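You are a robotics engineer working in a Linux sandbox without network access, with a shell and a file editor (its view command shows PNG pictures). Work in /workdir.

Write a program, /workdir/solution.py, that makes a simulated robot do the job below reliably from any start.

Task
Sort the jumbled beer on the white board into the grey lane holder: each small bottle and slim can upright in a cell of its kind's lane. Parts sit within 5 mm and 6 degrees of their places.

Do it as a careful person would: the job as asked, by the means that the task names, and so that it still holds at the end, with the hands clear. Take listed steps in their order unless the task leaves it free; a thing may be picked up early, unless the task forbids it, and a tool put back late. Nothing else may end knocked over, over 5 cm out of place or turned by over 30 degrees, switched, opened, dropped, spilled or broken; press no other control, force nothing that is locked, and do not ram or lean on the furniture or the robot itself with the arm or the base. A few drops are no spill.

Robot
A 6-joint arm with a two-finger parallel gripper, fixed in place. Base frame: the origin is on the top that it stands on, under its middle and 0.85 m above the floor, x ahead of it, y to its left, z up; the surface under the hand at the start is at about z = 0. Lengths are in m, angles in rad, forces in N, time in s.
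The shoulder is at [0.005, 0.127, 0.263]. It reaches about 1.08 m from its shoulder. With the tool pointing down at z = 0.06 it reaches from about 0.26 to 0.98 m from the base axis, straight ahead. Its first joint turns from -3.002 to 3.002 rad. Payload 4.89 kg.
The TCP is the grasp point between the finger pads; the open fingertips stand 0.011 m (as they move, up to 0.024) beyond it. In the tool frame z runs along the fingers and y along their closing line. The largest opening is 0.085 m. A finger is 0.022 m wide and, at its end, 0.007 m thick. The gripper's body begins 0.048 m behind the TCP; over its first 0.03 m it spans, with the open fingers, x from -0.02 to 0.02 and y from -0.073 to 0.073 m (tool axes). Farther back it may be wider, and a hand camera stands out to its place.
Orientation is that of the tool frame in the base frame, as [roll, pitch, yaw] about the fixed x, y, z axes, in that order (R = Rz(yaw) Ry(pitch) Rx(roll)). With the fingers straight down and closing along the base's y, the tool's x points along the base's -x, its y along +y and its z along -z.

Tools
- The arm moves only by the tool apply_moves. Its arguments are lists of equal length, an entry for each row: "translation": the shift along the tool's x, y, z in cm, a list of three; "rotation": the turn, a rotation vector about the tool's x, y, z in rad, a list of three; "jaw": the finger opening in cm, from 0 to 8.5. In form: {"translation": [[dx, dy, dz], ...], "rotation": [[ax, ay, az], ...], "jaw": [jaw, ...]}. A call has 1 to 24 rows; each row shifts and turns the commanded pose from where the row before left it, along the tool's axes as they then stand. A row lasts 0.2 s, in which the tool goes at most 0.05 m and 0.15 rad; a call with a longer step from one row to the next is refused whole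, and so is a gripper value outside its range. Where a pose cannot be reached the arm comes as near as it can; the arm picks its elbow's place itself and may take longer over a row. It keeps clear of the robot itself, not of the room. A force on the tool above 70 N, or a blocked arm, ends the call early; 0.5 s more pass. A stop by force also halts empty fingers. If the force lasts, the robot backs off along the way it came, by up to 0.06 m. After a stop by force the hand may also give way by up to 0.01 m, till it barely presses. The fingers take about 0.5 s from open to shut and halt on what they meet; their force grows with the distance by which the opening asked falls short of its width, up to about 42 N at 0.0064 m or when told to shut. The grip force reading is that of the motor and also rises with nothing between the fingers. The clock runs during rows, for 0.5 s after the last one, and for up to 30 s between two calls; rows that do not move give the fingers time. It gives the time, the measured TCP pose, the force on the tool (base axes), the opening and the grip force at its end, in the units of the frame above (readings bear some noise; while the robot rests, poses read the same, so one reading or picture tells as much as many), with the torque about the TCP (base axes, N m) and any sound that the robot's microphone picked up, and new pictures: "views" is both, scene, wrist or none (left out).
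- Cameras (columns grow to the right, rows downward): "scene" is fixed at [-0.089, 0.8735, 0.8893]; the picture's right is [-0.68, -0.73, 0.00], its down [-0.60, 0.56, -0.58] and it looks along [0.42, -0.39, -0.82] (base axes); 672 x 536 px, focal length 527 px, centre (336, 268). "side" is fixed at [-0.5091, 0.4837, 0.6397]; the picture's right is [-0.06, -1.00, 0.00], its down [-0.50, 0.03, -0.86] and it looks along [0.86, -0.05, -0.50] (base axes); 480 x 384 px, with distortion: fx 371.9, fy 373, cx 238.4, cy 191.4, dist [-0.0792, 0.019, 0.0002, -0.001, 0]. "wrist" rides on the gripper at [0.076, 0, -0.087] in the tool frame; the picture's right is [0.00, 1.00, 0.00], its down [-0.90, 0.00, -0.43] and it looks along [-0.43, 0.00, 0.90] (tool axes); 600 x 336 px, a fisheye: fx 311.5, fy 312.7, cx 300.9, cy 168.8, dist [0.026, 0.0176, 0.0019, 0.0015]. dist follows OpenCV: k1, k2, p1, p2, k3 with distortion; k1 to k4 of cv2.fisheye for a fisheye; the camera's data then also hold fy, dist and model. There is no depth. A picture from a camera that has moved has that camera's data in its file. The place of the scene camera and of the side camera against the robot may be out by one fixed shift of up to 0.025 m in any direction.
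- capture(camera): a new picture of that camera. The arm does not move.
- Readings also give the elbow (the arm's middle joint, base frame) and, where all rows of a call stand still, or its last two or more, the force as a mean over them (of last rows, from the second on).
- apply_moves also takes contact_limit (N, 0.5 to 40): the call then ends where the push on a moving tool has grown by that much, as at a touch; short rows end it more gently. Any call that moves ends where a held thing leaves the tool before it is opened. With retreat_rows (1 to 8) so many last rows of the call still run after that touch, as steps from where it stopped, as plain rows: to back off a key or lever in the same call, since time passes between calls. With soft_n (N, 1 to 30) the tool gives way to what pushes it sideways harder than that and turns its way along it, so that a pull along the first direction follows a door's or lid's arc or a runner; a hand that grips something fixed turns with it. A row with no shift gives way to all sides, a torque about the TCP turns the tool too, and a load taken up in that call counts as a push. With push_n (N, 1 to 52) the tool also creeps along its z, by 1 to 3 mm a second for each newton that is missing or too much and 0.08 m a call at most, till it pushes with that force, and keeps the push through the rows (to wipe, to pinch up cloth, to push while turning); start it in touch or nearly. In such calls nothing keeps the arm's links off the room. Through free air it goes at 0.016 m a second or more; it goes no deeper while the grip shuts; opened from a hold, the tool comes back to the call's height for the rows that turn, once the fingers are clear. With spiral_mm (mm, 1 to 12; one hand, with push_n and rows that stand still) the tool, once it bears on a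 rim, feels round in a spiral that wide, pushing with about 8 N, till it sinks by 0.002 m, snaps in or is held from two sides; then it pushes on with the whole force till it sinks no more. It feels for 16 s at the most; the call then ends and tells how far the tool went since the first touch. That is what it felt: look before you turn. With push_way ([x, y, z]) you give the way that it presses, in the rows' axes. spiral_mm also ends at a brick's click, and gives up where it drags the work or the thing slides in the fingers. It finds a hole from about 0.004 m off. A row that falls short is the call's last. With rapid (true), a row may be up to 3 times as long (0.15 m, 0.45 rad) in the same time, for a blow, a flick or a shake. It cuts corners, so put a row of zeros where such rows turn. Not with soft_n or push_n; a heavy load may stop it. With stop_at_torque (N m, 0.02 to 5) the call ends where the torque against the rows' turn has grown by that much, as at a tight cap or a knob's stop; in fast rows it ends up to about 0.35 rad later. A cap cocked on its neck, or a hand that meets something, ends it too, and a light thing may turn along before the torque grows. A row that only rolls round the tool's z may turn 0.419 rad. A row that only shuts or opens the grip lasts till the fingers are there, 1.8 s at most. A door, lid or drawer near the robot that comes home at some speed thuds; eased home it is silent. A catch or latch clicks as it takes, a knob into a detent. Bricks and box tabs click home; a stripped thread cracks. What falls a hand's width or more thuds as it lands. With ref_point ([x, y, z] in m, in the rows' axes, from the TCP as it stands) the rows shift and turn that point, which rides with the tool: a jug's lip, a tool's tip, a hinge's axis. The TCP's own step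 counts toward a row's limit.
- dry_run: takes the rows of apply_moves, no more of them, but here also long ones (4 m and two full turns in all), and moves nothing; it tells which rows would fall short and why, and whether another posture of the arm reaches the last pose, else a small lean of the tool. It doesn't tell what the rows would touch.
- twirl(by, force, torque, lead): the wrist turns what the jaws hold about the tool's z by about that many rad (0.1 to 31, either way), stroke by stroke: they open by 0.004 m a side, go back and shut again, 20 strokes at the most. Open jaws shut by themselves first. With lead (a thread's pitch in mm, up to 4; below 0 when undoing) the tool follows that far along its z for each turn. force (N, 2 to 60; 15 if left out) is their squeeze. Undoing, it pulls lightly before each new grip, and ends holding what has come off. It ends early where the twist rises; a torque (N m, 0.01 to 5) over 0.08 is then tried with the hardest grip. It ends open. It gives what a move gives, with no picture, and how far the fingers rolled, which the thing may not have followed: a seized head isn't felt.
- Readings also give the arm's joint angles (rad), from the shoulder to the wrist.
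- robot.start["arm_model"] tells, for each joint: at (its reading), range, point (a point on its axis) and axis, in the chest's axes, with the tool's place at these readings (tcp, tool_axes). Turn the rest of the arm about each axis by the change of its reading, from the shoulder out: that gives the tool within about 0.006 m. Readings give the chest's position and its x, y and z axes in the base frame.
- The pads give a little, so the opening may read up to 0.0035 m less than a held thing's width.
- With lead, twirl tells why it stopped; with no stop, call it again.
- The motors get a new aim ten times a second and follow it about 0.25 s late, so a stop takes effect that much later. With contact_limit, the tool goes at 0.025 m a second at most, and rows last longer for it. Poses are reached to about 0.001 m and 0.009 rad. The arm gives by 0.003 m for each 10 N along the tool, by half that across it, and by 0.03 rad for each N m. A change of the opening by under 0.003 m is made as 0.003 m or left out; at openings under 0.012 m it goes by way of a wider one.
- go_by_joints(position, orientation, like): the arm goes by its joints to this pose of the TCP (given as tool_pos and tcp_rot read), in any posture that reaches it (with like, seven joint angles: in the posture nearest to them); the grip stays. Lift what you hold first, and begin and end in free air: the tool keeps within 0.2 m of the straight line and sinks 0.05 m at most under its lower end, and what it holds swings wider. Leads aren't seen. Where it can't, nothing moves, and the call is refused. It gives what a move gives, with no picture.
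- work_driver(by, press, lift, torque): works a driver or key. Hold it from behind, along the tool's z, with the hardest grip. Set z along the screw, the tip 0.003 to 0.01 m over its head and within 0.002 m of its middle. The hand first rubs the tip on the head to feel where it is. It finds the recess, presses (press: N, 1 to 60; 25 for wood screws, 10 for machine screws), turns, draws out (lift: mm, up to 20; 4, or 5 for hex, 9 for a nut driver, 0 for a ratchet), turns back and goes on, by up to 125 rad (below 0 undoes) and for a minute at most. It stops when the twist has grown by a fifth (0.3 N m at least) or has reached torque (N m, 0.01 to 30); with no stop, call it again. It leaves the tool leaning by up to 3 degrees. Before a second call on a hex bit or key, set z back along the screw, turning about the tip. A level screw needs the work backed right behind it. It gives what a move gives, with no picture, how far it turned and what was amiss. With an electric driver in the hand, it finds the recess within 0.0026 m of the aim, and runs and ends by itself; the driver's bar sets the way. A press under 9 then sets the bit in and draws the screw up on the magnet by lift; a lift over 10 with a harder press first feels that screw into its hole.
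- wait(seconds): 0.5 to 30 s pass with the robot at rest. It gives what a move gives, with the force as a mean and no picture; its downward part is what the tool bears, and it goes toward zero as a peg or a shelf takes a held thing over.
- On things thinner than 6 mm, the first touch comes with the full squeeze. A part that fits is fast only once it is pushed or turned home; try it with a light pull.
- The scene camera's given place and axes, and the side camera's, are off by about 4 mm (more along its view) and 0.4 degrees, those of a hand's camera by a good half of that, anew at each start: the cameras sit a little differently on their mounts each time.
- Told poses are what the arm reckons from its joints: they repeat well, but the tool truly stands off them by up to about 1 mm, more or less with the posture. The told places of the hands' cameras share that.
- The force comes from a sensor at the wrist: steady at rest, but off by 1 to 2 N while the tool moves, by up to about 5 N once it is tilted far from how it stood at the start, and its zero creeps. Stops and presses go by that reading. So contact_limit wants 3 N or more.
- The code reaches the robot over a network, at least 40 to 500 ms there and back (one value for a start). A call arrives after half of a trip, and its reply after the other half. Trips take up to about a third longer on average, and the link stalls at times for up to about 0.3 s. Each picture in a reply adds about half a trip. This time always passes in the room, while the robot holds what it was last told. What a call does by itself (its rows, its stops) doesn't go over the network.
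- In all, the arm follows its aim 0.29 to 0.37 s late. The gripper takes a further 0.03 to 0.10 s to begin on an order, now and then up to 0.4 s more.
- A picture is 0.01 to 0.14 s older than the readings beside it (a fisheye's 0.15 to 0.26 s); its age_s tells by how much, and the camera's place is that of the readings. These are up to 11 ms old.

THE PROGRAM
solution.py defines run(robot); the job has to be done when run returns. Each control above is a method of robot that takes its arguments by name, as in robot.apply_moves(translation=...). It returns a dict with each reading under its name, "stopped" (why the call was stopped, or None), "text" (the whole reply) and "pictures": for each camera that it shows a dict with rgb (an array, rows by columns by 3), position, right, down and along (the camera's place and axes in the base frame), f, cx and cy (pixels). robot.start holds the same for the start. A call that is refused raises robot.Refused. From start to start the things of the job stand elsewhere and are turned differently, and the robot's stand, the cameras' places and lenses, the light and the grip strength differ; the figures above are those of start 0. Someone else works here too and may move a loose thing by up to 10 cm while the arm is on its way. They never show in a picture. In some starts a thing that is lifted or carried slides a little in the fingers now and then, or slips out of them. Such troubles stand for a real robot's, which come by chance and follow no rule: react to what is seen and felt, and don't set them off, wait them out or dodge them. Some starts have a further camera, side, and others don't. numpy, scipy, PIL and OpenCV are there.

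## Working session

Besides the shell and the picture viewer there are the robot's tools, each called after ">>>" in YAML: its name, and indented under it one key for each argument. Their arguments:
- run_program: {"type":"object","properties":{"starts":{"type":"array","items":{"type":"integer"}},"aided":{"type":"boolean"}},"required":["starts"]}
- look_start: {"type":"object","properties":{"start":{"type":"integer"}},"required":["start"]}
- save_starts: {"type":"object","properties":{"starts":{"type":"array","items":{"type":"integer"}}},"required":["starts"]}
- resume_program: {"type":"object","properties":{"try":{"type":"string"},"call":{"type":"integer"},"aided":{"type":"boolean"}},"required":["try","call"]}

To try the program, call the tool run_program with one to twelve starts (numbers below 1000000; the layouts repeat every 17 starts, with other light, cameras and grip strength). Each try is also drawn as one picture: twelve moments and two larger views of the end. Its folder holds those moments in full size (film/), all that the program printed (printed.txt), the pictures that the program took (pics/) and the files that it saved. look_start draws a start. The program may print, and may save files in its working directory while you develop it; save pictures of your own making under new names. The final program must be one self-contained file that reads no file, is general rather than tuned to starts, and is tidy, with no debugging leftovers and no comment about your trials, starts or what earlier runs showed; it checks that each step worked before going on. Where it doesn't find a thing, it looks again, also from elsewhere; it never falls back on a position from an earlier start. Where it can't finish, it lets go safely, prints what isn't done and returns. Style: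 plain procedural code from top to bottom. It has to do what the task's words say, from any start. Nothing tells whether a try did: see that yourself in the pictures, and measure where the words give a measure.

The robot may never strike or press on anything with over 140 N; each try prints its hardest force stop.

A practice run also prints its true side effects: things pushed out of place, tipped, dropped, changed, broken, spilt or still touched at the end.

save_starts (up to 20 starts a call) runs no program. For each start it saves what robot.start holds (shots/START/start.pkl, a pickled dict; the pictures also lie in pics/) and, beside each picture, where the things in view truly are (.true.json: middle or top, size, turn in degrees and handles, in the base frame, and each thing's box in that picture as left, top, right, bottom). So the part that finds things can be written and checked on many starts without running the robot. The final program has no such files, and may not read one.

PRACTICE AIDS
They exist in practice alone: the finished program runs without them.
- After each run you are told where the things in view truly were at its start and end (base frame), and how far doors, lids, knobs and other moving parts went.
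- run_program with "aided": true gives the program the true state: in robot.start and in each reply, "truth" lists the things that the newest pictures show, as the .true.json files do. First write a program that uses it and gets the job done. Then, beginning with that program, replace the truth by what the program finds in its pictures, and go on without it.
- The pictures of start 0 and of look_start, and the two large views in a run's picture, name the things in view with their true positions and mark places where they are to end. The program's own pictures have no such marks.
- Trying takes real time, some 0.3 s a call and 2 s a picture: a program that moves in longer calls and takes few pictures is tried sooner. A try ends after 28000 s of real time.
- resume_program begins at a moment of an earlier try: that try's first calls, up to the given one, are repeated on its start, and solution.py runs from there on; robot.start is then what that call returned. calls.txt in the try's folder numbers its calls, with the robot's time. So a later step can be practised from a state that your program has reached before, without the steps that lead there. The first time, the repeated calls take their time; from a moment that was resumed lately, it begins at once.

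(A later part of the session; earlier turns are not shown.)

>>> run_program:
  starts: [0,1,2,3,4,5,6,7,8,9,10,11]
  aided: true

```text
start 0: the program ran to its end; ended at 37 s after 24 calls; force stops 0; side effects: none; picture: runs/007_start0/film.png
truly, at the start (base frame, m): small pilsner bottle middle [0.436, 0.207, 0.097], turned -150.0 degrees; small pilsner bottle middle [0.346, 0.127, 0.097], turned -103.0 degrees; small pilsner bottle middle [0.422, 0.845, 0.097], turned 169.0 degrees; small pilsner bottle middle [0.354, 0.741, 0.097], turned -9.0 degrees; slim wheat can middle [0.442, 0.735, 0.076], turned -150.0 degrees; slim wheat can middle [0.259, 0.21, 0.076], turned -103.0 degrees; slim wheat can middle [0.424, 0.472, 0.035], turned 174.0 degrees; slim wheat can middle [0.174, 0.175, 0.035], turned -172.0 degrees; slim wheat can middle [0.302, 0.82, 0.035], turned 93.0 degrees; slim wheat can middle [0.436, 0.125, 0.076], turned 85.0 degrees; slim lager can middle [0.349, 0.212, 0.076], turned -150.0 degrees; slim lager can middle [0.256, 0.126, 0.076], turned -103.0 degrees; slim lager can middle [0.262, 0.738, 0.076], turned -56.0 degrees; slim lager can middle [0.436, 0.627, 0.035], turned 6.0 degrees; slim lager can middle [0.436, 0.32, 0.035], turned -9.0 degrees; slim lager can middle [0.172, 0.777, 0.035], turned 173.0 degrees
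truly, at the end (base frame, m): small pilsner bottle middle [0.436, 0.207, 0.097], turned -150.0 degrees; small pilsner bottle middle [0.346, 0.127, 0.097], turned -103.0 degrees; small pilsner bottle middle [0.422, 0.845, 0.097], turned 169.0 degrees; small pilsner bottle middle [0.354, 0.741, 0.097], turned -9.0 degrees; slim wheat can middle [0.442, 0.735, 0.076], turned -150.0 degrees; slim wheat can middle [0.259, 0.21, 0.076], turned -103.0 degrees; slim wheat can middle [0.424, 0.472, 0.035], turned 174.0 degrees; slim wheat can middle [0.174, 0.175, 0.035], turned -172.0 degrees; slim wheat can middle [0.302, 0.82, 0.035], turned 93.0 degrees; slim wheat can middle [0.436, 0.125, 0.076], turned 85.0 degrees; slim lager can middle [0.349, 0.212, 0.076], turned -150.0 degrees; slim lager can middle [0.256, 0.126, 0.076], turned -103.0 degrees; slim lager can middle [0.262, 0.738, 0.076], turned -56.0 degrees; slim lager can middle [0.436, 0.627, 0.035], turned 6.0 degrees; slim lager can middle [0.436, 0.32, 0.035], turned -9.0 degrees; slim lager can middle [0.172, 0.777, 0.035], turned 173.0 degrees
(array([-0.1,  0.2,  1.5]), array([ 0.0062, -0.004 , -0.0007])) None
(array([-0.2, -0.1, -0.9]), array([ 0.0034,  0.004 , -0.0016])) None
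(array([ 0.8, -0.4,  1.1]), array([-0.0035, -0.003 , -0.0009])) None
(array([-1.5,  0.9, -1.3]), array([-0.0074, -0.003 , -0.0001])) None
(array([-0.4, -0.2,  1.3]), array([0.0016, 0.002 , 0.0003])) None
(array([ -1.3, -17.9,   0.3]), array([ 0.0035,  0.001 , -0.0001])) None
(array([0.2, 0.3, 0.4]), array([-0.0015, -0.008 ,  0.0021])) None
(array([-0.1, -0.8, -0.6]), array([0.0043, 0.006 , 0.    ])) None
(array([ 0.4, -0.1,  0.3]), array([-0.0035,  0.001 ,  0.0011])) None
(array([-0.1, -0.3, -0.6]), array([ 0.001 , -0.0006, -0.0003])) None
(array([ 0.2,  0.4, -0.1]), array([-0.004 , -0.0025,  0.0012])) None

start 1: the program ran to its end; ended at 28 s after 24 calls; force stops 0; side effects: none; picture: runs/007_start1/film.png
truly, at the start (base frame, m): small pilsner bottle middle [0.436, 0.207, 0.097], turned -150.0 degrees; small pilsner bottle middle [0.346, 0.127, 0.097], turned -103.0 degrees; small pilsner bottle middle [0.474, 0.821, 0.097], turned 72.0 degrees; small pilsner bottle middle [0.354, 0.741, 0.097], turned -9.0 degrees; slim wheat can middle [0.442, 0.735, 0.076], turned -150.0 degrees; slim wheat can middle [0.259, 0.21, 0.076], turned -103.0 degrees; slim wheat can middle [0.424, 0.472, 0.035], turned 174.0 degrees; slim wheat can middle [0.174, 0.175, 0.035], turned -172.0 degrees; slim wheat can middle [0.302, 0.82, 0.035], turned 93.0 degrees; slim wheat can middle [0.471, 0.119, 0.076], turned -160.0 degrees; slim lager can middle [0.349, 0.212, 0.076], turned -150.0 degrees; slim lager can middle [0.256, 0.126, 0.076], turned -103.0 degrees; slim lager can middle [0.262, 0.738, 0.076], turned -56.0 degrees; slim lager can middle [0.436, 0.627, 0.035], turned 6.0 degrees; slim lager can middle [0.436, 0.32, 0.035], turned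 -9.0 degrees; slim lager can middle [0.172, 0.777, 0.035], turned 173.0 degrees
truly, at the end (base frame, m): small pilsner bottle middle [0.436, 0.207, 0.097], turned -150.0 degrees; small pilsner bottle middle [0.346, 0.127, 0.097], turned -103.0 degrees; small pilsner bottle middle [0.474, 0.821, 0.097], turned 72.0 degrees; small pilsner bottle middle [0.354, 0.741, 0.097], turned -9.0 degrees; slim wheat can middle [0.442, 0.735, 0.076], turned -150.0 degrees; slim wheat can middle [0.259, 0.21, 0.076], turned -103.0 degrees; slim wheat can middle [0.424, 0.472, 0.035], turned 174.0 degrees; slim wheat can middle [0.174, 0.175, 0.035], turned -172.0 degrees; slim wheat can middle [0.302, 0.82, 0.035], turned 93.0 degrees; slim wheat can middle [0.471, 0.119, 0.076], turned -160.0 degrees; slim lager can middle [0.349, 0.212, 0.076], turned -150.0 degrees; slim lager can middle [0.256, 0.126, 0.076], turned -103.0 degrees; slim lager can middle [0.262, 0.738, 0.076], turned -56.0 degrees; slim lager can middle [0.436, 0.627, 0.035], turned 6.0 degrees; slim lager can middle [0.436, 0.32, 0.035], turned -9.0 degrees; slim lager can middle [0.172, 0.777, 0.035], turned 173.0 degrees
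(array([ 0. , -0.6,  0.5]), array([0.0034, 0.002 , 0.0004])) None
(array([ 0.4, -0.7, -0.8]), array([ 0.0062,  0.004 , -0.0007])) None
(array([0.9, 0.9, 1.4]), array([-0.0055, -0.003 , -0.0005])) None
(array([-1.3, -0.2, -1.1]), array([-0.0035,  0.002 ,  0.0003])) None
(array([-0.1, -0.3,  0.7]), array([ 0.0016, -0.003 ,  0.0003])) None
(array([ -0.9, -17.7,  -0.8]), array([ 0.0016, -0.005 , -0.0009])) None
(array([0.8, 0.4, 0.3]), array([ 0.0024,  0.006 , -0.0015])) None
(array([ 0.4, -0.5,  1. ]), array([-0.0034,  0.001 ,  0.0006])) None
(array([ 0.9,  0.8, -0.4]), array([ 0.0016, -0.001 ,  0.0013])) None
(array([-1.1, -0.3,  0.1]), array([-0.001 , -0.0065,  0.0039])) None
(array([ 0.5,  0.3, -0.7]), array([-0.0013,  0.0022,  0.0014])) None

start 2: the program ran to its end; ended at 36 s after 24 calls; force stops 0; side effects: none; picture: runs/007_start2/film.png
truly, at the start (base frame, m): small pilsner bottle middle [0.436, 0.207, 0.097], turned -150.0 degrees; small pilsner bottle middle [0.346, 0.127, 0.097], turned -103.0 degrees; small pilsner bottle middle [0.439, 0.82, 0.097], turned -56.0 degrees; small pilsner bottle middle [0.354, 0.741, 0.097], turned -9.0 degrees; slim wheat can middle [0.442, 0.735, 0.076], turned -150.0 degrees; slim wheat can middle [0.259, 0.21, 0.076], turned -103.0 degrees; slim wheat can middle [0.424, 0.472, 0.035], turned 174.0 degrees; slim wheat can middle [0.174, 0.175, 0.035], turned -172.0 degrees; slim wheat can middle [0.302, 0.82, 0.035], turned 93.0 degrees; slim wheat can middle [0.467, 0.116, 0.076], turned -150.0 degrees; slim lager can middle [0.349, 0.212, 0.076], turned -150.0 degrees; slim lager can middle [0.256, 0.126, 0.076], turned -103.0 degrees; slim lager can middle [0.262, 0.738, 0.076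], turned -56.0 degrees; slim lager can middle [0.436, 0.627, 0.035], turned 6.0 degrees; slim lager can middle [0.436, 0.32, 0.035], turned -9.0 degrees; slim lager can middle [0.172, 0.777, 0.035], turned 173.0 degrees
truly, at the end (base frame, m): small pilsner bottle middle [0.436, 0.207, 0.097], turned -150.0 degrees; small pilsner bottle middle [0.346, 0.127, 0.097], turned -103.0 degrees; small pilsner bottle middle [0.439, 0.82, 0.097], turned -56.0 degrees; small pilsner bottle middle [0.354, 0.741, 0.097], turned -9.0 degrees; slim wheat can middle [0.442, 0.735, 0.076], turned -150.0 degrees; slim wheat can middle [0.259, 0.21, 0.076], turned -103.0 degrees; slim wheat can middle [0.424, 0.472, 0.035], turned 174.0 degrees; slim wheat can middle [0.174, 0.175, 0.035], turned -172.0 degrees; slim wheat can middle [0.302, 0.82, 0.035], turned 93.0 degrees; slim wheat can middle [0.467, 0.116, 0.076], turned -150.0 degrees; slim lager can middle [0.349, 0.212, 0.076], turned -150.0 degrees; slim lager can middle [0.256, 0.126, 0.076], turned -103.0 degrees; slim lager can middle [0.262, 0.738, 0.076], turned -56.0 degrees; slim lager can middle [0.436, 0.627, 0.035], turned 6.0 degrees; slim lager can middle [0.436, 0.32, 0.035], turned -9.0 degrees; slim lager can middle [0.172, 0.777, 0.035], turned 173.0 degrees
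(array([-1.4,  0.5,  0.6]), array([ 0.0006, -0.004 , -0.0018])) None
(array([-0.5,  0.2,  0.7]), array([-0.0015, -0.001 , -0.005 ])) None
(array([ 1.3,  0.2, -0.4]), array([-0.0016,  0.002 ,  0.0059])) None
(array([-0.4,  0.6, -0.2]), array([ 0.0016, -0.001 , -0.0019])) None
(array([ 0.1, -1.2,  0. ]), array([ 0.0035, -0.001 , -0.0023])) None
(array([ -1.2, -18.6,  -1.7]), array([-0.0035, -0.001 ,  0.0053])) None
(array([0. , 0.7, 0.7]), array([ 0.0053, -0.001 , -0.0025])) None
(array([0.1, 0.4, 0.1]), array([-0.0034,  0.001 , -0.0024])) None
(array([ 0.7, -0.4,  0.7]), array([0.0035, 0.001 , 0.0009])) None
(array([-1. ,  0.8, -0.6]), array([-0.006 , -0.0016,  0.0009])) None
(array([ 0.5, -0.4,  0.2]), array([ 0.0014, -0.0012,  0.0018])) None

start 3: the program ran to its end; ended at 34 s after 24 calls; force stops 0; side effects: none; picture: runs/007_start3/film.png
truly, at the start (base frame, m): small pilsner bottle middle [0.547, 0.137, 0.088], turned -13.0 degrees; small pilsner bottle middle [0.335, 0.145, 0.097], turned -89.0 degrees; small pilsner bottle middle [0.417, 0.87, 0.095], turned 86.0 degrees; small pilsner bottle middle [0.354, 0.741, 0.097], turned -9.0 degrees; slim wheat can middle [0.442, 0.735, 0.076], turned -150.0 degrees; slim wheat can middle [0.259, 0.21, 0.076], turned -103.0 degrees; slim wheat can middle [0.424, 0.472, 0.035], turned 174.0 degrees; slim wheat can middle [0.174, 0.175, 0.035], turned -172.0 degrees; slim wheat can middle [0.302, 0.82, 0.035], turned 93.0 degrees; slim wheat can middle [0.436, 0.125, 0.076], turned 85.0 degrees; slim lager can middle [0.541, 0.302, 0.067], turned -172.0 degrees; slim lager can middle [0.256, 0.126, 0.076], turned -103.0 degrees; slim lager can middle [0.262, 0.738, 0.076], turned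 -56.0 degrees; slim lager can middle [0.436, 0.627, 0.035], turned 6.0 degrees; slim lager can middle [0.436, 0.32, 0.035], turned -9.0 degrees; slim lager can middle [0.172, 0.777, 0.035], turned 173.0 degrees
truly, at the end (base frame, m): small pilsner bottle middle [0.547, 0.137, 0.088], turned -13.0 degrees; small pilsner bottle middle [0.335, 0.145, 0.097], turned -89.0 degrees; small pilsner bottle middle [0.417, 0.87, 0.095], turned 86.0 degrees; small pilsner bottle middle [0.354, 0.741, 0.097], turned -9.0 degrees; slim wheat can middle [0.442, 0.735, 0.076], turned -150.0 degrees; slim wheat can middle [0.259, 0.21, 0.076], turned -103.0 degrees; slim wheat can middle [0.424, 0.472, 0.035], turned 174.0 degrees; slim wheat can middle [0.174, 0.175, 0.035], turned -172.0 degrees; slim wheat can middle [0.302, 0.82, 0.035], turned 93.0 degrees; slim wheat can middle [0.436, 0.125, 0.076], turned 85.0 degrees; slim lager can middle [0.541, 0.302, 0.067], turned -172.0 degrees; slim lager can middle [0.256, 0.126, 0.076], turned -103.0 degrees; slim lager can middle [0.262, 0.738, 0.076], turned -56.0 degrees; slim lager can middle [0.436, 0.627, 0.035], turned 6.0 degrees; slim lager can middle [0.436, 0.32, 0.035], turned -9.0 degrees; slim lager can middle [0.172, 0.777, 0.035], turned 173.0 degrees
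(array([-0.7,  0.2,  0.1]), array([ 0.0053, -0.002 , -0.0015])) None
(array([0.2, 0.3, 0.4]), array([ 0.0053, -0.002 , -0.0015])) None
(array([1.1, 0. , 0.1]), array([-0.0123,  0.006 ,  0.0009])) None
(array([-1.4,  0.4,  0.5]), array([-0.0045, -0.003 ,  0.0005])) None
(array([0.5, 0.2, 0.9]), array([ 0.0035, -0.003 ,  0.0009])) None
(array([ -0.3, -18. ,   0.4]), array([ 0.0055,  0.001 , -0.0017])) None
(array([-0.5, -0.4,  0.4]), array([ 0.0015, -0.005 ,  0.0011])) None
(array([ 0.5,  0.5, -0.5]), array([ 0.0034, -0.001 , -0.0016])) None
(array([-0.6, -0.6,  1.4]), array([-0.0016,  0.006 ,  0.0009])) None
(array([-0.5,  0.3, -0.9]), array([-0.003 , -0.0016, -0.0001])) None
(array([ 0.1, -0.5,  0.2]), array([0.0017, 0.0008, 0.0008])) None

start 4: the program ran to its end; ended at 30 s after 24 calls; force stops 0; side effects: none; picture: runs/007_start4/film.png
truly, at the start (base frame, m): small pilsner bottle middle [0.436, 0.207, 0.097], turned -150.0 degrees; small pilsner bottle middle [0.346, 0.127, 0.097], turned -103.0 degrees; small pilsner bottle middle [0.439, 0.82, 0.097], turned -56.0 degrees; small pilsner bottle middle [0.354, 0.741, 0.097], turned -9.0 degrees; slim wheat can middle [0.442, 0.735, 0.076], turned -150.0 degrees; slim wheat can middle [0.259, 0.21, 0.076], turned -103.0 degrees; slim wheat can middle [0.424, 0.472, 0.035], turned 174.0 degrees; slim wheat can middle [0.174, 0.175, 0.035], turned -172.0 degrees; slim wheat can middle [0.302, 0.82, 0.035], turned 93.0 degrees; slim wheat can middle [0.436, 0.125, 0.076], turned 85.0 degrees; slim lager can middle [0.349, 0.212, 0.076], turned -150.0 degrees; slim lager can middle [0.265, 0.128, 0.076], turned -28.0 degrees; slim lager can middle [0.262, 0.738, 0.076], turned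 -56.0 degrees; slim lager can middle [0.436, 0.627, 0.035], turned 6.0 degrees; slim lager can middle [0.436, 0.32, 0.035], turned -9.0 degrees; slim lager can middle [0.172, 0.777, 0.035], turned 173.0 degrees
truly, at the end (base frame, m): small pilsner bottle middle [0.436, 0.207, 0.097], turned -150.0 degrees; small pilsner bottle middle [0.346, 0.127, 0.097], turned -103.0 degrees; small pilsner bottle middle [0.439, 0.82, 0.097], turned -56.0 degrees; small pilsner bottle middle [0.354, 0.741, 0.097], turned -9.0 degrees; slim wheat can middle [0.442, 0.735, 0.076], turned -150.0 degrees; slim wheat can middle [0.259, 0.21, 0.076], turned -103.0 degrees; slim wheat can middle [0.424, 0.472, 0.035], turned 174.0 degrees; slim wheat can middle [0.174, 0.175, 0.035], turned -172.0 degrees; slim wheat can middle [0.302, 0.82, 0.035], turned 93.0 degrees; slim wheat can middle [0.436, 0.125, 0.076], turned 85.0 degrees; slim lager can middle [0.349, 0.212, 0.076], turned -150.0 degrees; slim lager can middle [0.265, 0.128, 0.076], turned -28.0 degrees; slim lager can middle [0.262, 0.738, 0.076], turned -56.0 degrees; slim lager can middle [0.436, 0.627, 0.035], turned 6.0 degrees; slim lager can middle [0.436, 0.32, 0.035], turned -9.0 degrees; slim lager can middle [0.172, 0.777, 0.035], turned 173.0 degrees
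(array([-0.8,  0.5,  1.1]), array([ 0.0015, -0.01  ,  0.0001])) None
(array([ 0.2, -0.6,  0.2]), array([ 0.0015,  0.006 , -0.0041])) None
(array([0.6, 0.8, 0.8]), array([-0.0065,  0.004 ,  0.0049])) None
(array([-0.5,  0.2, -0.6]), array([-0.0065, -0.003 ,  0.0049])) None
(array([0.8, 0.3, 1.5]), array([ 0.0016, -0.003 , -0.0039])) None
(array([  0.1, -16.7,  -0.7]), array([ 0.0045, -0.005 , -0.0045])) None
(array([ 0.1, -0.8,  2. ]), array([0.0034, 0.004 , 0.0004])) None
(array([ 0.6,  0.3, -1.1]), array([ 0.0071,  0.001 , -0.001 ])) None
(array([ 0.1, -0.9,  2. ]), array([-0.0016, -0.003 ,  0.0009])) None
(array([ 0.7,  0.3, -1.3]), array([-0.001 , -0.0016, -0.0011])) None
(array([-0.2,  0.1,  0. ]), array([-0.0034,  0.0015,  0.0052])) None

start 5: the program ran to its end; ended at 29 s after 24 calls; force stops 0; side effects: none; picture: runs/007_start5/film.png
truly, at the start (base frame, m): small pilsner bottle middle [0.436, 0.207, 0.097], turned -150.0 degrees; small pilsner bottle middle [0.346, 0.109, 0.097], turned 55.0 degrees; small pilsner bottle middle [0.439, 0.768, 0.097], turned 42.0 degrees; small pilsner bottle middle [0.354, 0.741, 0.097], turned -9.0 degrees; slim wheat can middle [0.545, 0.729, 0.067], turned -78.0 degrees; slim wheat can middle [0.259, 0.21, 0.076], turned -103.0 degrees; slim wheat can middle [0.424, 0.472, 0.035], turned 174.0 degrees; slim wheat can middle [0.174, 0.175, 0.035], turned -172.0 degrees; slim wheat can middle [0.302, 0.82, 0.035], turned 93.0 degrees; slim wheat can middle [0.436, 0.105, 0.076], turned -9.0 degrees; slim lager can middle [0.349, 0.212, 0.076], turned -150.0 degrees; slim lager can middle [0.256, 0.126, 0.076], turned -103.0 degrees; slim lager can middle [0.262, 0.738, 0.076], turned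 -56.0 degrees; slim lager can middle [0.436, 0.627, 0.035], turned 6.0 degrees; slim lager can middle [0.436, 0.32, 0.035], turned -9.0 degrees; slim lager can middle [0.172, 0.777, 0.035], turned 173.0 degrees
truly, at the end (base frame, m): small pilsner bottle middle [0.436, 0.207, 0.097], turned -150.0 degrees; small pilsner bottle middle [0.346, 0.109, 0.097], turned 55.0 degrees; small pilsner bottle middle [0.439, 0.768, 0.097], turned 42.0 degrees; small pilsner bottle middle [0.354, 0.741, 0.097], turned -9.0 degrees; slim wheat can middle [0.545, 0.729, 0.067], turned -78.0 degrees; slim wheat can middle [0.259, 0.21, 0.076], turned -103.0 degrees; slim wheat can middle [0.424, 0.472, 0.035], turned 174.0 degrees; slim wheat can middle [0.174, 0.175, 0.035], turned -172.0 degrees; slim wheat can middle [0.302, 0.82, 0.035], turned 93.0 degrees; slim wheat can middle [0.436, 0.105, 0.076], turned -9.0 degrees; slim lager can middle [0.349, 0.212, 0.076], turned -150.0 degrees; slim lager can middle [0.256, 0.126, 0.076], turned -103.0 degrees; slim lager can middle [0.262, 0.738, 0.076], turned -56.0 degrees; slim lager can middle [0.436, 0.627, 0.035], turned 6.0 degrees; slim lager can middle [0.436, 0.32, 0.035], turned -9.0 degrees; slim lager can middle [0.172, 0.777, 0.035], turned 173.0 degrees
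(array([-0.9,  0.2,  0. ]), array([ 0.0034, -0.003 , -0.0018])) None
(array([-0.6,  0.8,  0.7]), array([ 0.0034, -0.003 , -0.0018])) None
(array([ 1. , -0.3, -0.3]), array([-0.0104,  0.003 , -0.0015])) None
(array([-1. ,  0.5,  0.5]), array([-0.0016, -0.001 , -0.0013])) None
(array([-1.2, -0.5,  1.2]), array([0.0055, 0.003 , 0.0095])) None
(array([  0.1, -17.7,  -0.5]), array([ 0.0015, -0.004 , -0.0089])) None
(array([ 1.1, -1.1,  0.3]), array([ 0.0034, -0.001 ,  0.0024])) None
(array([-0.2,  0.2, -0.1]), array([0.0004, 0.003 , 0.0035])) None
(array([-0.2,  0.7,  1. ]), array([-0.0035,  0.002 ,  0.0001])) None
(array([ 0.1,  0. , -0.1]), array([0.001 , 0.0016, 0.0003])) None
(array([-0.4, -0.2,  0.2]), array([ 0.0051, -0.0038, -0.0028])) None

start 6: the program ran to its end; ended at 34 s after 24 calls; force stops 0; side effects: none; picture: runs/007_start6/film.png
truly, at the start (base frame, m): small pilsner bottle middle [0.436, 0.207, 0.097], turned -150.0 degrees; small pilsner bottle middle [0.346, 0.127, 0.097], turned -103.0 degrees; small pilsner bottle middle [0.439, 0.82, 0.097], turned -56.0 degrees; small pilsner bottle middle [0.354, 0.741, 0.097], turned -9.0 degrees; slim wheat can middle [0.442, 0.735, 0.076], turned -150.0 degrees; slim wheat can middle [0.566, 0.278, 0.067], turned 158.0 degrees; slim wheat can middle [0.424, 0.472, 0.035], turned 174.0 degrees; slim wheat can middle [0.174, 0.175, 0.035], turned -172.0 degrees; slim wheat can middle [0.302, 0.82, 0.035], turned 93.0 degrees; slim wheat can middle [0.436, 0.125, 0.076], turned 85.0 degrees; slim lager can middle [0.32, 0.226, 0.076], turned 81.0 degrees; slim lager can middle [0.253, 0.107, 0.076], turned -86.0 degrees; slim lager can middle [0.262, 0.738, 0.076], turned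 -56.0 degrees; slim lager can middle [0.436, 0.627, 0.035], turned 6.0 degrees; slim lager can middle [0.436, 0.32, 0.035], turned -9.0 degrees; slim lager can middle [0.172, 0.777, 0.035], turned 173.0 degrees
truly, at the end (base frame, m): small pilsner bottle middle [0.436, 0.207, 0.097], turned -150.0 degrees; small pilsner bottle middle [0.346, 0.127, 0.097], turned -103.0 degrees; small pilsner bottle middle [0.439, 0.82, 0.097], turned -56.0 degrees; small pilsner bottle middle [0.354, 0.741, 0.097], turned -9.0 degrees; slim wheat can middle [0.442, 0.735, 0.076], turned -150.0 degrees; slim wheat can middle [0.566, 0.278, 0.067], turned 158.0 degrees; slim wheat can middle [0.424, 0.472, 0.035], turned 174.0 degrees; slim wheat can middle [0.174, 0.175, 0.035], turned -172.0 degrees; slim wheat can middle [0.302, 0.82, 0.035], turned 93.0 degrees; slim wheat can middle [0.436, 0.125, 0.076], turned 85.0 degrees; slim lager can middle [0.32, 0.226, 0.076], turned 81.0 degrees; slim lager can middle [0.253, 0.107, 0.076], turned -86.0 degrees; slim lager can middle [0.262, 0.738, 0.076], turned -56.0 degrees; slim lager can middle [0.436, 0.627, 0.035], turned 6.0 degrees; slim lager can middle [0.436, 0.32, 0.035], turned -9.0 degrees; slim lager can middle [0.172, 0.777, 0.035], turned 173.0 degrees
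(array([-0.4,  0. ,  0. ]), array([ 0.01 , -0.008, -0.003])) None
(array([0.4, 0.5, 0.8]), array([-0.0034,  0.004 ,  0.0048])) None
(array([ 0.7, -0.8,  0.4]), array([-0.0035,  0.001 ,  0.0001])) None
(array([ 0.1,  0.9, -0.5]), array([-0.0055,  0.001 ,  0.0005])) None
(array([ 0.1, -1.6,  1.5]), array([ 0.0055, -0.005 ,  0.0025])) None
(array([  0.3, -18.3,   0.4]), array([ 0.0035, -0.003 , -0.0043])) None
(array([ 0.2, -0.5, -0.5]), array([-0.0004,  0.004 , -0.0035])) None
(array([ 0.8, -0.5,  0.2]), array([-0.0015, -0.001 ,  0.0061])) None
(array([-0.2,  1.5,  0.1]), array([ 0.0016,  0.001 , -0.0019])) None
(array([-0.6,  0.1, -0.4]), array([ 0.001 , -0.0055,  0.0037])) None
(array([ 0.2,  0.3, -0.3]), array([-0.0033,  0.0025, -0.0008])) None

start 7: the program ran to its end; ended at 26 s after 24 calls; force stops 0; side effects: none; picture: runs/007_start7/film.png
truly, at the start (base frame, m): small pilsner bottle middle [0.548, 0.257, 0.088], turned -23.0 degrees; small pilsner bottle middle [0.342, 0.118, 0.097], turned 33.0 degrees; small pilsner bottle middle [0.439, 0.82, 0.097], turned -56.0 degrees; small pilsner bottle middle [0.548, 0.696, 0.088], turned -149.0 degrees; slim wheat can middle [0.442, 0.735, 0.076], turned -150.0 degrees; slim wheat can middle [0.259, 0.21, 0.076], turned -103.0 degrees; slim wheat can middle [0.424, 0.472, 0.035], turned 174.0 degrees; slim wheat can middle [0.174, 0.175, 0.035], turned -172.0 degrees; slim wheat can middle [0.302, 0.82, 0.035], turned 93.0 degrees; slim wheat can middle [0.567, 0.123, 0.067], turned -121.0 degrees; slim lager can middle [0.349, 0.212, 0.076], turned -150.0 degrees; slim lager can middle [0.256, 0.126, 0.076], turned -103.0 degrees; slim lager can middle [0.262, 0.738, 0.076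], turned -56.0 degrees; slim lager can middle [0.436, 0.627, 0.035], turned 6.0 degrees; slim lager can middle [0.436, 0.32, 0.035], turned -9.0 degrees; slim lager can middle [0.172, 0.777, 0.035], turned 173.0 degrees
truly, at the end (base frame, m): small pilsner bottle middle [0.548, 0.257, 0.088], turned -23.0 degrees; small pilsner bottle middle [0.342, 0.118, 0.097], turned 33.0 degrees; small pilsner bottle middle [0.439, 0.82, 0.097], turned -56.0 degrees; small pilsner bottle middle [0.548, 0.696, 0.088], turned -149.0 degrees; slim wheat can middle [0.442, 0.735, 0.076], turned -150.0 degrees; slim wheat can middle [0.259, 0.21, 0.076], turned -103.0 degrees; slim wheat can middle [0.424, 0.472, 0.035], turned 174.0 degrees; slim wheat can middle [0.174, 0.175, 0.035], turned -172.0 degrees; slim wheat can middle [0.302, 0.82, 0.035], turned 93.0 degrees; slim wheat can middle [0.567, 0.123, 0.067], turned -121.0 degrees; slim lager can middle [0.349, 0.212, 0.076], turned -150.0 degrees; slim lager can middle [0.256, 0.126, 0.076], turned -103.0 degrees; slim lager can middle [0.262, 0.738, 0.076], turned -56.0 degrees; slim lager can middle [0.436, 0.627, 0.035], turned 6.0 degrees; slim lager can middle [0.436, 0.32, 0.035], turned -9.0 degrees; slim lager can middle [0.172, 0.777, 0.035], turned 173.0 degrees
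(array([0.5, 0. , 0.4]), array([ 0.0053, -0.005 , -0.0003])) None
(array([-0.9, -0.1,  0.4]), array([0.0015, 0.002 , 0.    ])) None
(array([ 0.2, -0.5, -0.5]), array([-0.0055,  0.006 , -0.0005])) None
(array([-0.5,  0.2, -0.6]), array([-0.0035,  0.001 ,  0.0013])) None
(array([0.2, 0.5, 2. ]), array([ 0.0016, -0.004 ,  0.0001])) None
(array([ -0.1, -17.3,   0.2]), array([ 0.0065, -0.001 ,  0.0003])) None
(array([ 0.1,  0.1, -0.7]), array([ 0.0006, -0.001 ,  0.0002])) None
(array([ 0. , -0.6,  0.4]), array([ 0.0034,  0.001 , -0.0006])) None
(array([ 0.2, -0.1,  0.5]), array([-0.0035,  0.001 ,  0.0003])) None
(array([-0.8,  0. , -0.6]), array([-0.003 , -0.0065, -0.0011])) None
(array([0.6, 0.4, 0.2]), array([-0.001 ,  0.0042, -0.0006])) None

start 8: the program ran to its end; ended at 32 s after 24 calls; force stops 0; side effects: none; picture: runs/007_start8/film.png
truly, at the start (base frame, m): small pilsner bottle middle [0.436, 0.207, 0.097], turned -150.0 degrees; small pilsner bottle middle [0.346, 0.127, 0.097], turned -103.0 degrees; small pilsner bottle middle [0.439, 0.82, 0.097], turned -56.0 degrees; small pilsner bottle middle [0.354, 0.741, 0.097], turned -9.0 degrees; slim wheat can middle [0.442, 0.735, 0.076], turned -150.0 degrees; slim wheat can middle [0.259, 0.21, 0.076], turned -103.0 degrees; slim wheat can middle [0.424, 0.472, 0.035], turned 174.0 degrees; slim wheat can middle [0.174, 0.175, 0.035], turned -172.0 degrees; slim wheat can middle [0.302, 0.82, 0.035], turned 93.0 degrees; slim wheat can middle [0.471, 0.116, 0.076], turned 107.0 degrees; slim lager can middle [0.349, 0.212, 0.076], turned -150.0 degrees; slim lager can middle [0.256, 0.126, 0.076], turned -103.0 degrees; slim lager can middle [0.262, 0.738, 0.076], turned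 -56.0 degrees; slim lager can middle [0.436, 0.627, 0.035], turned 6.0 degrees; slim lager can middle [0.436, 0.32, 0.035], turned -9.0 degrees; slim lager can middle [0.172, 0.777, 0.035], turned 173.0 degrees
truly, at the end (base frame, m): small pilsner bottle middle [0.436, 0.207, 0.097], turned -150.0 degrees; small pilsner bottle middle [0.346, 0.127, 0.097], turned -103.0 degrees; small pilsner bottle middle [0.439, 0.82, 0.097], turned -56.0 degrees; small pilsner bottle middle [0.354, 0.741, 0.097], turned -9.0 degrees; slim wheat can middle [0.442, 0.735, 0.076], turned -150.0 degrees; slim wheat can middle [0.259, 0.21, 0.076], turned -103.0 degrees; slim wheat can middle [0.424, 0.472, 0.035], turned 174.0 degrees; slim wheat can middle [0.174, 0.175, 0.035], turned -172.0 degrees; slim wheat can middle [0.302, 0.82, 0.035], turned 93.0 degrees; slim wheat can middle [0.471, 0.116, 0.076], turned 107.0 degrees; slim lager can middle [0.349, 0.212, 0.076], turned -150.0 degrees; slim lager can middle [0.256, 0.126, 0.076], turned -103.0 degrees; slim lager can middle [0.262, 0.738, 0.076], turned -56.0 degrees; slim lager can middle [0.436, 0.627, 0.035], turned 6.0 degrees; slim lager can middle [0.436, 0.32, 0.035], turned -9.0 degrees; slim lager can middle [0.172, 0.777, 0.035], turned 173.0 degrees
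(array([ 0. , -0.3,  0.6]), array([ 0.0062, -0.004 , -0.0007])) None
(array([-0.3, -0.4,  0.2]), array([ 0.0034,  0.003 , -0.0006])) None
(array([ 1.5,  0.4, -0.4]), array([-0.0016,  0.008 , -0.0013])) None
(array([-1.2,  0.1, -0.9]), array([-0.0055, -0.004 , -0.0005])) None
(array([-0.4, -0.3,  0.5]), array([ 0.0035, -0.005 ,  0.0079])) None
(array([ -0.1, -18.8,  -0.5]), array([-0.0004, -0.001 , -0.0005])) None
(array([ 0. , -0.4,  0.7]), array([ 0.0034,  0.001 , -0.0006])) None
(array([-0.4,  2.2,  0.3]), array([-0.0052,  0.004 , -0.0017])) None
(array([0. , 0.1, 0. ]), array([ 0.0055, -0.001 , -0.0015])) None
(array([ 0.1,  0. , -0.5]), array([0.001 , 0.0016, 0.0013])) None
(array([-0.2,  0.3, -0.3]), array([-0.0062, -0.0042,  0.001 ])) None

start 9: the program ran to its end; ended at 29 s after 24 calls; force stops 0; side effects: none; picture: runs/007_start9/film.png
truly, at the start (base frame, m): small pilsner bottle middle [0.436, 0.207, 0.097], turned -150.0 degrees; small pilsner bottle middle [0.334, 0.128, 0.097], turned -13.0 degrees; small pilsner bottle middle [0.454, 0.837, 0.097], turned 35.0 degrees; small pilsner bottle middle [0.354, 0.741, 0.097], turned -9.0 degrees; slim wheat can middle [0.479, 0.739, 0.076], turned -172.0 degrees; slim wheat can middle [0.259, 0.21, 0.076], turned -103.0 degrees; slim wheat can middle [0.424, 0.472, 0.035], turned 174.0 degrees; slim wheat can middle [0.174, 0.175, 0.035], turned -172.0 degrees; slim wheat can middle [0.302, 0.82, 0.035], turned 93.0 degrees; slim wheat can middle [0.436, 0.125, 0.076], turned 85.0 degrees; slim lager can middle [0.349, 0.212, 0.076], turned -150.0 degrees; slim lager can middle [0.256, 0.126, 0.076], turned -103.0 degrees; slim lager can middle [0.262, 0.738, 0.076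], turned -56.0 degrees; slim lager can middle [0.436, 0.627, 0.035], turned 6.0 degrees; slim lager can middle [0.436, 0.32, 0.035], turned -9.0 degrees; slim lager can middle [0.172, 0.777, 0.035], turned 173.0 degrees
truly, at the end (base frame, m): small pilsner bottle middle [0.436, 0.207, 0.097], turned -150.0 degrees; small pilsner bottle middle [0.334, 0.128, 0.097], turned -13.0 degrees; small pilsner bottle middle [0.454, 0.837, 0.097], turned 35.0 degrees; small pilsner bottle middle [0.354, 0.741, 0.097], turned -9.0 degrees; slim wheat can middle [0.479, 0.739, 0.076], turned -172.0 degrees; slim wheat can middle [0.259, 0.21, 0.076], turned -103.0 degrees; slim wheat can middle [0.424, 0.472, 0.035], turned 174.0 degrees; slim wheat can middle [0.174, 0.175, 0.035], turned -172.0 degrees; slim wheat can middle [0.302, 0.82, 0.035], turned 93.0 degrees; slim wheat can middle [0.436, 0.125, 0.076], turned 85.0 degrees; slim lager can middle [0.349, 0.212, 0.076], turned -150.0 degrees; slim lager can middle [0.256, 0.126, 0.076], turned -103.0 degrees; slim lager can middle [0.262, 0.738, 0.076], turned -56.0 degrees; slim lager can middle [0.436, 0.627, 0.035], turned 6.0 degrees; slim lager can middle [0.436, 0.32, 0.035], turned -9.0 degrees; slim lager can middle [0.172, 0.777, 0.035], turned 173.0 degrees
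(array([-0.5,  0.3, -0.6]), array([ 0.0004, -0.001 , -0.0067])) None
(array([0. , 0.1, 0.7]), array([-0.0015,  0.003 ,  0.0011])) None
(array([0.9, 0.3, 0.4]), array([-0.0035,  0.004 ,  0.0013])) None
(array([-0.5,  0.4,  1.2]), array([ 0.0016, -0.006 ,  0.0013])) None
(array([ 0. ,  0.2, -0.7]), array([-0.0055,  0.003 ,  0.0027])) None
(array([ -0.4, -16.6,   0.6]), array([ 0.0065, -0.004 ,  0.0023])) None
(array([-0.1, -0.1,  1. ]), array([ 0.0015,  0.001 , -0.0021])) None
(array([ 0. ,  0.6, -0.8]), array([ 0.0015,  0.002 , -0.0021])) None
(array([0.1, 0.6, 1. ]), array([ 0.0016, -0.001 , -0.0007])) None
(array([-0.5, -0.3, -0.7]), array([-0.001 , -0.0035, -0.0007])) None
(array([ 0.5, -0.2,  0.4]), array([-0.0047,  0.0067,  0.0031])) None

start 10: the program ran to its end; ended at 35 s after 24 calls; force stops 0; side effects: none; picture: runs/007_start10/film.png
truly, at the start (base frame, m): small pilsner bottle middle [0.436, 0.207, 0.097], turned -150.0 degrees; small pilsner bottle middle [0.346, 0.127, 0.097], turned -103.0 degrees; small pilsner bottle middle [0.454, 0.87, 0.095], turned -14.0 degrees; small pilsner bottle middle [0.354, 0.741, 0.097], turned -9.0 degrees; slim wheat can middle [0.442, 0.735, 0.076], turned -150.0 degrees; slim wheat can middle [0.259, 0.21, 0.076], turned -103.0 degrees; slim wheat can middle [0.424, 0.472, 0.035], turned 174.0 degrees; slim wheat can middle [0.174, 0.175, 0.035], turned -172.0 degrees; slim wheat can middle [0.302, 0.82, 0.035], turned 93.0 degrees; slim wheat can middle [0.436, 0.116, 0.076], turned 131.0 degrees; slim lager can middle [0.349, 0.212, 0.076], turned -150.0 degrees; slim lager can middle [0.256, 0.126, 0.076], turned -103.0 degrees; slim lager can middle [0.262, 0.738, 0.076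], turned -56.0 degrees; slim lager can middle [0.436, 0.627, 0.035], turned 6.0 degrees; slim lager can middle [0.436, 0.32, 0.035], turned -9.0 degrees; slim lager can middle [0.172, 0.777, 0.035], turned 173.0 degrees
truly, at the end (base frame, m): small pilsner bottle middle [0.436, 0.207, 0.097], turned -150.0 degrees; small pilsner bottle middle [0.346, 0.127, 0.097], turned -103.0 degrees; small pilsner bottle middle [0.454, 0.87, 0.095], turned -14.0 degrees; small pilsner bottle middle [0.354, 0.741, 0.097], turned -9.0 degrees; slim wheat can middle [0.442, 0.735, 0.076], turned -150.0 degrees; slim wheat can middle [0.259, 0.21, 0.076], turned -103.0 degrees; slim wheat can middle [0.424, 0.472, 0.035], turned 174.0 degrees; slim wheat can middle [0.174, 0.175, 0.035], turned -172.0 degrees; slim wheat can middle [0.302, 0.82, 0.035], turned 93.0 degrees; slim wheat can middle [0.436, 0.116, 0.076], turned 131.0 degrees; slim lager can middle [0.349, 0.212, 0.076], turned -150.0 degrees; slim lager can middle [0.256, 0.126, 0.076], turned -103.0 degrees; slim lager can middle [0.262, 0.738, 0.076], turned -56.0 degrees; slim lager can middle [0.436, 0.627, 0.035], turned 6.0 degrees; slim lager can middle [0.436, 0.32, 0.035], turned -9.0 degrees; slim lager can middle [0.172, 0.777, 0.035], turned 173.0 degrees
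(array([ 0.5, -0.2,  0.7]), array([ 0.0015, -0.003 ,  0.001 ])) None
(array([-0.5, -0.1, -0.8]), array([ 0.0043, -0.002 ,  0.    ])) None
(array([ 0.9, -1. , -0.4]), array([-0.0045,  0.006 ,  0.0015])) None
(array([ 0.1,  0.6, -0.1]), array([-0.0016,  0.001 ,  0.0009])) None
(array([0.7, 0.7, 0.6]), array([ 0.0015, -0.003 , -0.0079])) None
(array([ -1.1, -16.9,  -0.1]), array([ 0.0035, -0.003 ,  0.0009])) None
(array([-0.6, -0.5, -0.2]), array([-0.0015,  0.001 ,  0.0011])) None
(array([0.8, 0.3, 0.1]), array([ 0.0034, -0.003 , -0.0008])) None
(array([-0.1, -0.2, -0.1]), array([0.0016, 0.001 , 0.0003])) None
(array([0. , 0.3, 0. ]), array([0.001 , 0.0016, 0.0043])) None
(array([-0.4, -0.5, -0.5]), array([-0.0059, -0.0022, -0.004 ])) None

start 11: the program ran to its end; ended at 25 s after 24 calls; force stops 0; side effects: none; picture: runs/007_start11/film.png
truly, at the start (base frame, m): small pilsner bottle middle [0.436, 0.207, 0.097], turned -150.0 degrees; small pilsner bottle middle [0.346, 0.127, 0.097], turned -103.0 degrees; small pilsner bottle middle [0.474, 0.846, 0.097], turned -104.0 degrees; small pilsner bottle middle [0.354, 0.741, 0.097], turned -9.0 degrees; slim wheat can middle [0.442, 0.735, 0.076], turned -150.0 degrees; slim wheat can middle [0.457, 0.122, 0.076], turned 167.0 degrees; slim wheat can middle [0.424, 0.472, 0.035], turned 174.0 degrees; slim wheat can middle [0.174, 0.175, 0.035], turned -172.0 degrees; slim wheat can middle [0.302, 0.82, 0.035], turned 93.0 degrees; slim wheat can middle [0.542, 0.14, 0.067], turned -176.0 degrees; slim lager can middle [0.349, 0.212, 0.076], turned -150.0 degrees; slim lager can middle [0.256, 0.126, 0.076], turned -103.0 degrees; slim lager can middle [0.262, 0.738, 0.076], turned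 -56.0 degrees; slim lager can middle [0.436, 0.627, 0.035], turned 6.0 degrees; slim lager can middle [0.436, 0.32, 0.035], turned -9.0 degrees; slim lager can middle [0.172, 0.777, 0.035], turned 173.0 degrees
truly, at the end (base frame, m): small pilsner bottle middle [0.436, 0.207, 0.097], turned -150.0 degrees; small pilsner bottle middle [0.346, 0.127, 0.097], turned -103.0 degrees; small pilsner bottle middle [0.474, 0.846, 0.097], turned -104.0 degrees; small pilsner bottle middle [0.354, 0.741, 0.097], turned -9.0 degrees; slim wheat can middle [0.442, 0.735, 0.076], turned -150.0 degrees; slim wheat can middle [0.457, 0.122, 0.076], turned 167.0 degrees; slim wheat can middle [0.424, 0.472, 0.035], turned 174.0 degrees; slim wheat can middle [0.174, 0.175, 0.035], turned -172.0 degrees; slim wheat can middle [0.302, 0.82, 0.035], turned 93.0 degrees; slim wheat can middle [0.542, 0.14, 0.067], turned -176.0 degrees; slim lager can middle [0.349, 0.212, 0.076], turned -150.0 degrees; slim lager can middle [0.256, 0.126, 0.076], turned -103.0 degrees; slim lager can middle [0.262, 0.738, 0.076], turned -56.0 degrees; slim lager can middle [0.436, 0.627, 0.035], turned 6.0 degrees; slim lager can middle [0.436, 0.32, 0.035], turned -9.0 degrees; slim lager can middle [0.172, 0.777, 0.035], turned 173.0 degrees
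(array([-0.4,  0.5,  0.8]), array([ 0.0015, -0.006 ,  0.0021])) None
(array([-0.5,  0.1, -0.5]), array([ 0.0034, -0.001 , -0.0028])) None
(array([ 0.2, -0.7,  0.1]), array([-0.0055,  0.009 , -0.0025])) None
(array([-0.9,  1.3, -1. ]), array([-0.0035, -0.001 , -0.0009])) None
(array([-0.9, -0.7,  2. ]), array([ 0.0006, -0.003 ,  0.0065])) None
(array([  0.2, -16.8,   0.6]), array([ 0.0065, -0.004 , -0.0029])) None
(array([-0.4,  0. ,  0.1]), array([-0.0006, -0.004 , -0.0014])) None
(array([ 0.6, -0.6, -0.4]), array([0.0015, 0.002 , 0.003 ])) None
(array([-0.3,  0.5, -0.4]), array([ 0.0004,  0.008 , -0.0017])) None
(array([-0.7, -0.2, -0.2]), array([ 0.001 , -0.0025,  0.0031])) None
(array([0.2, 0. , 0.9]), array([ 0.0001, -0.002 ,  0.0006])) None
```

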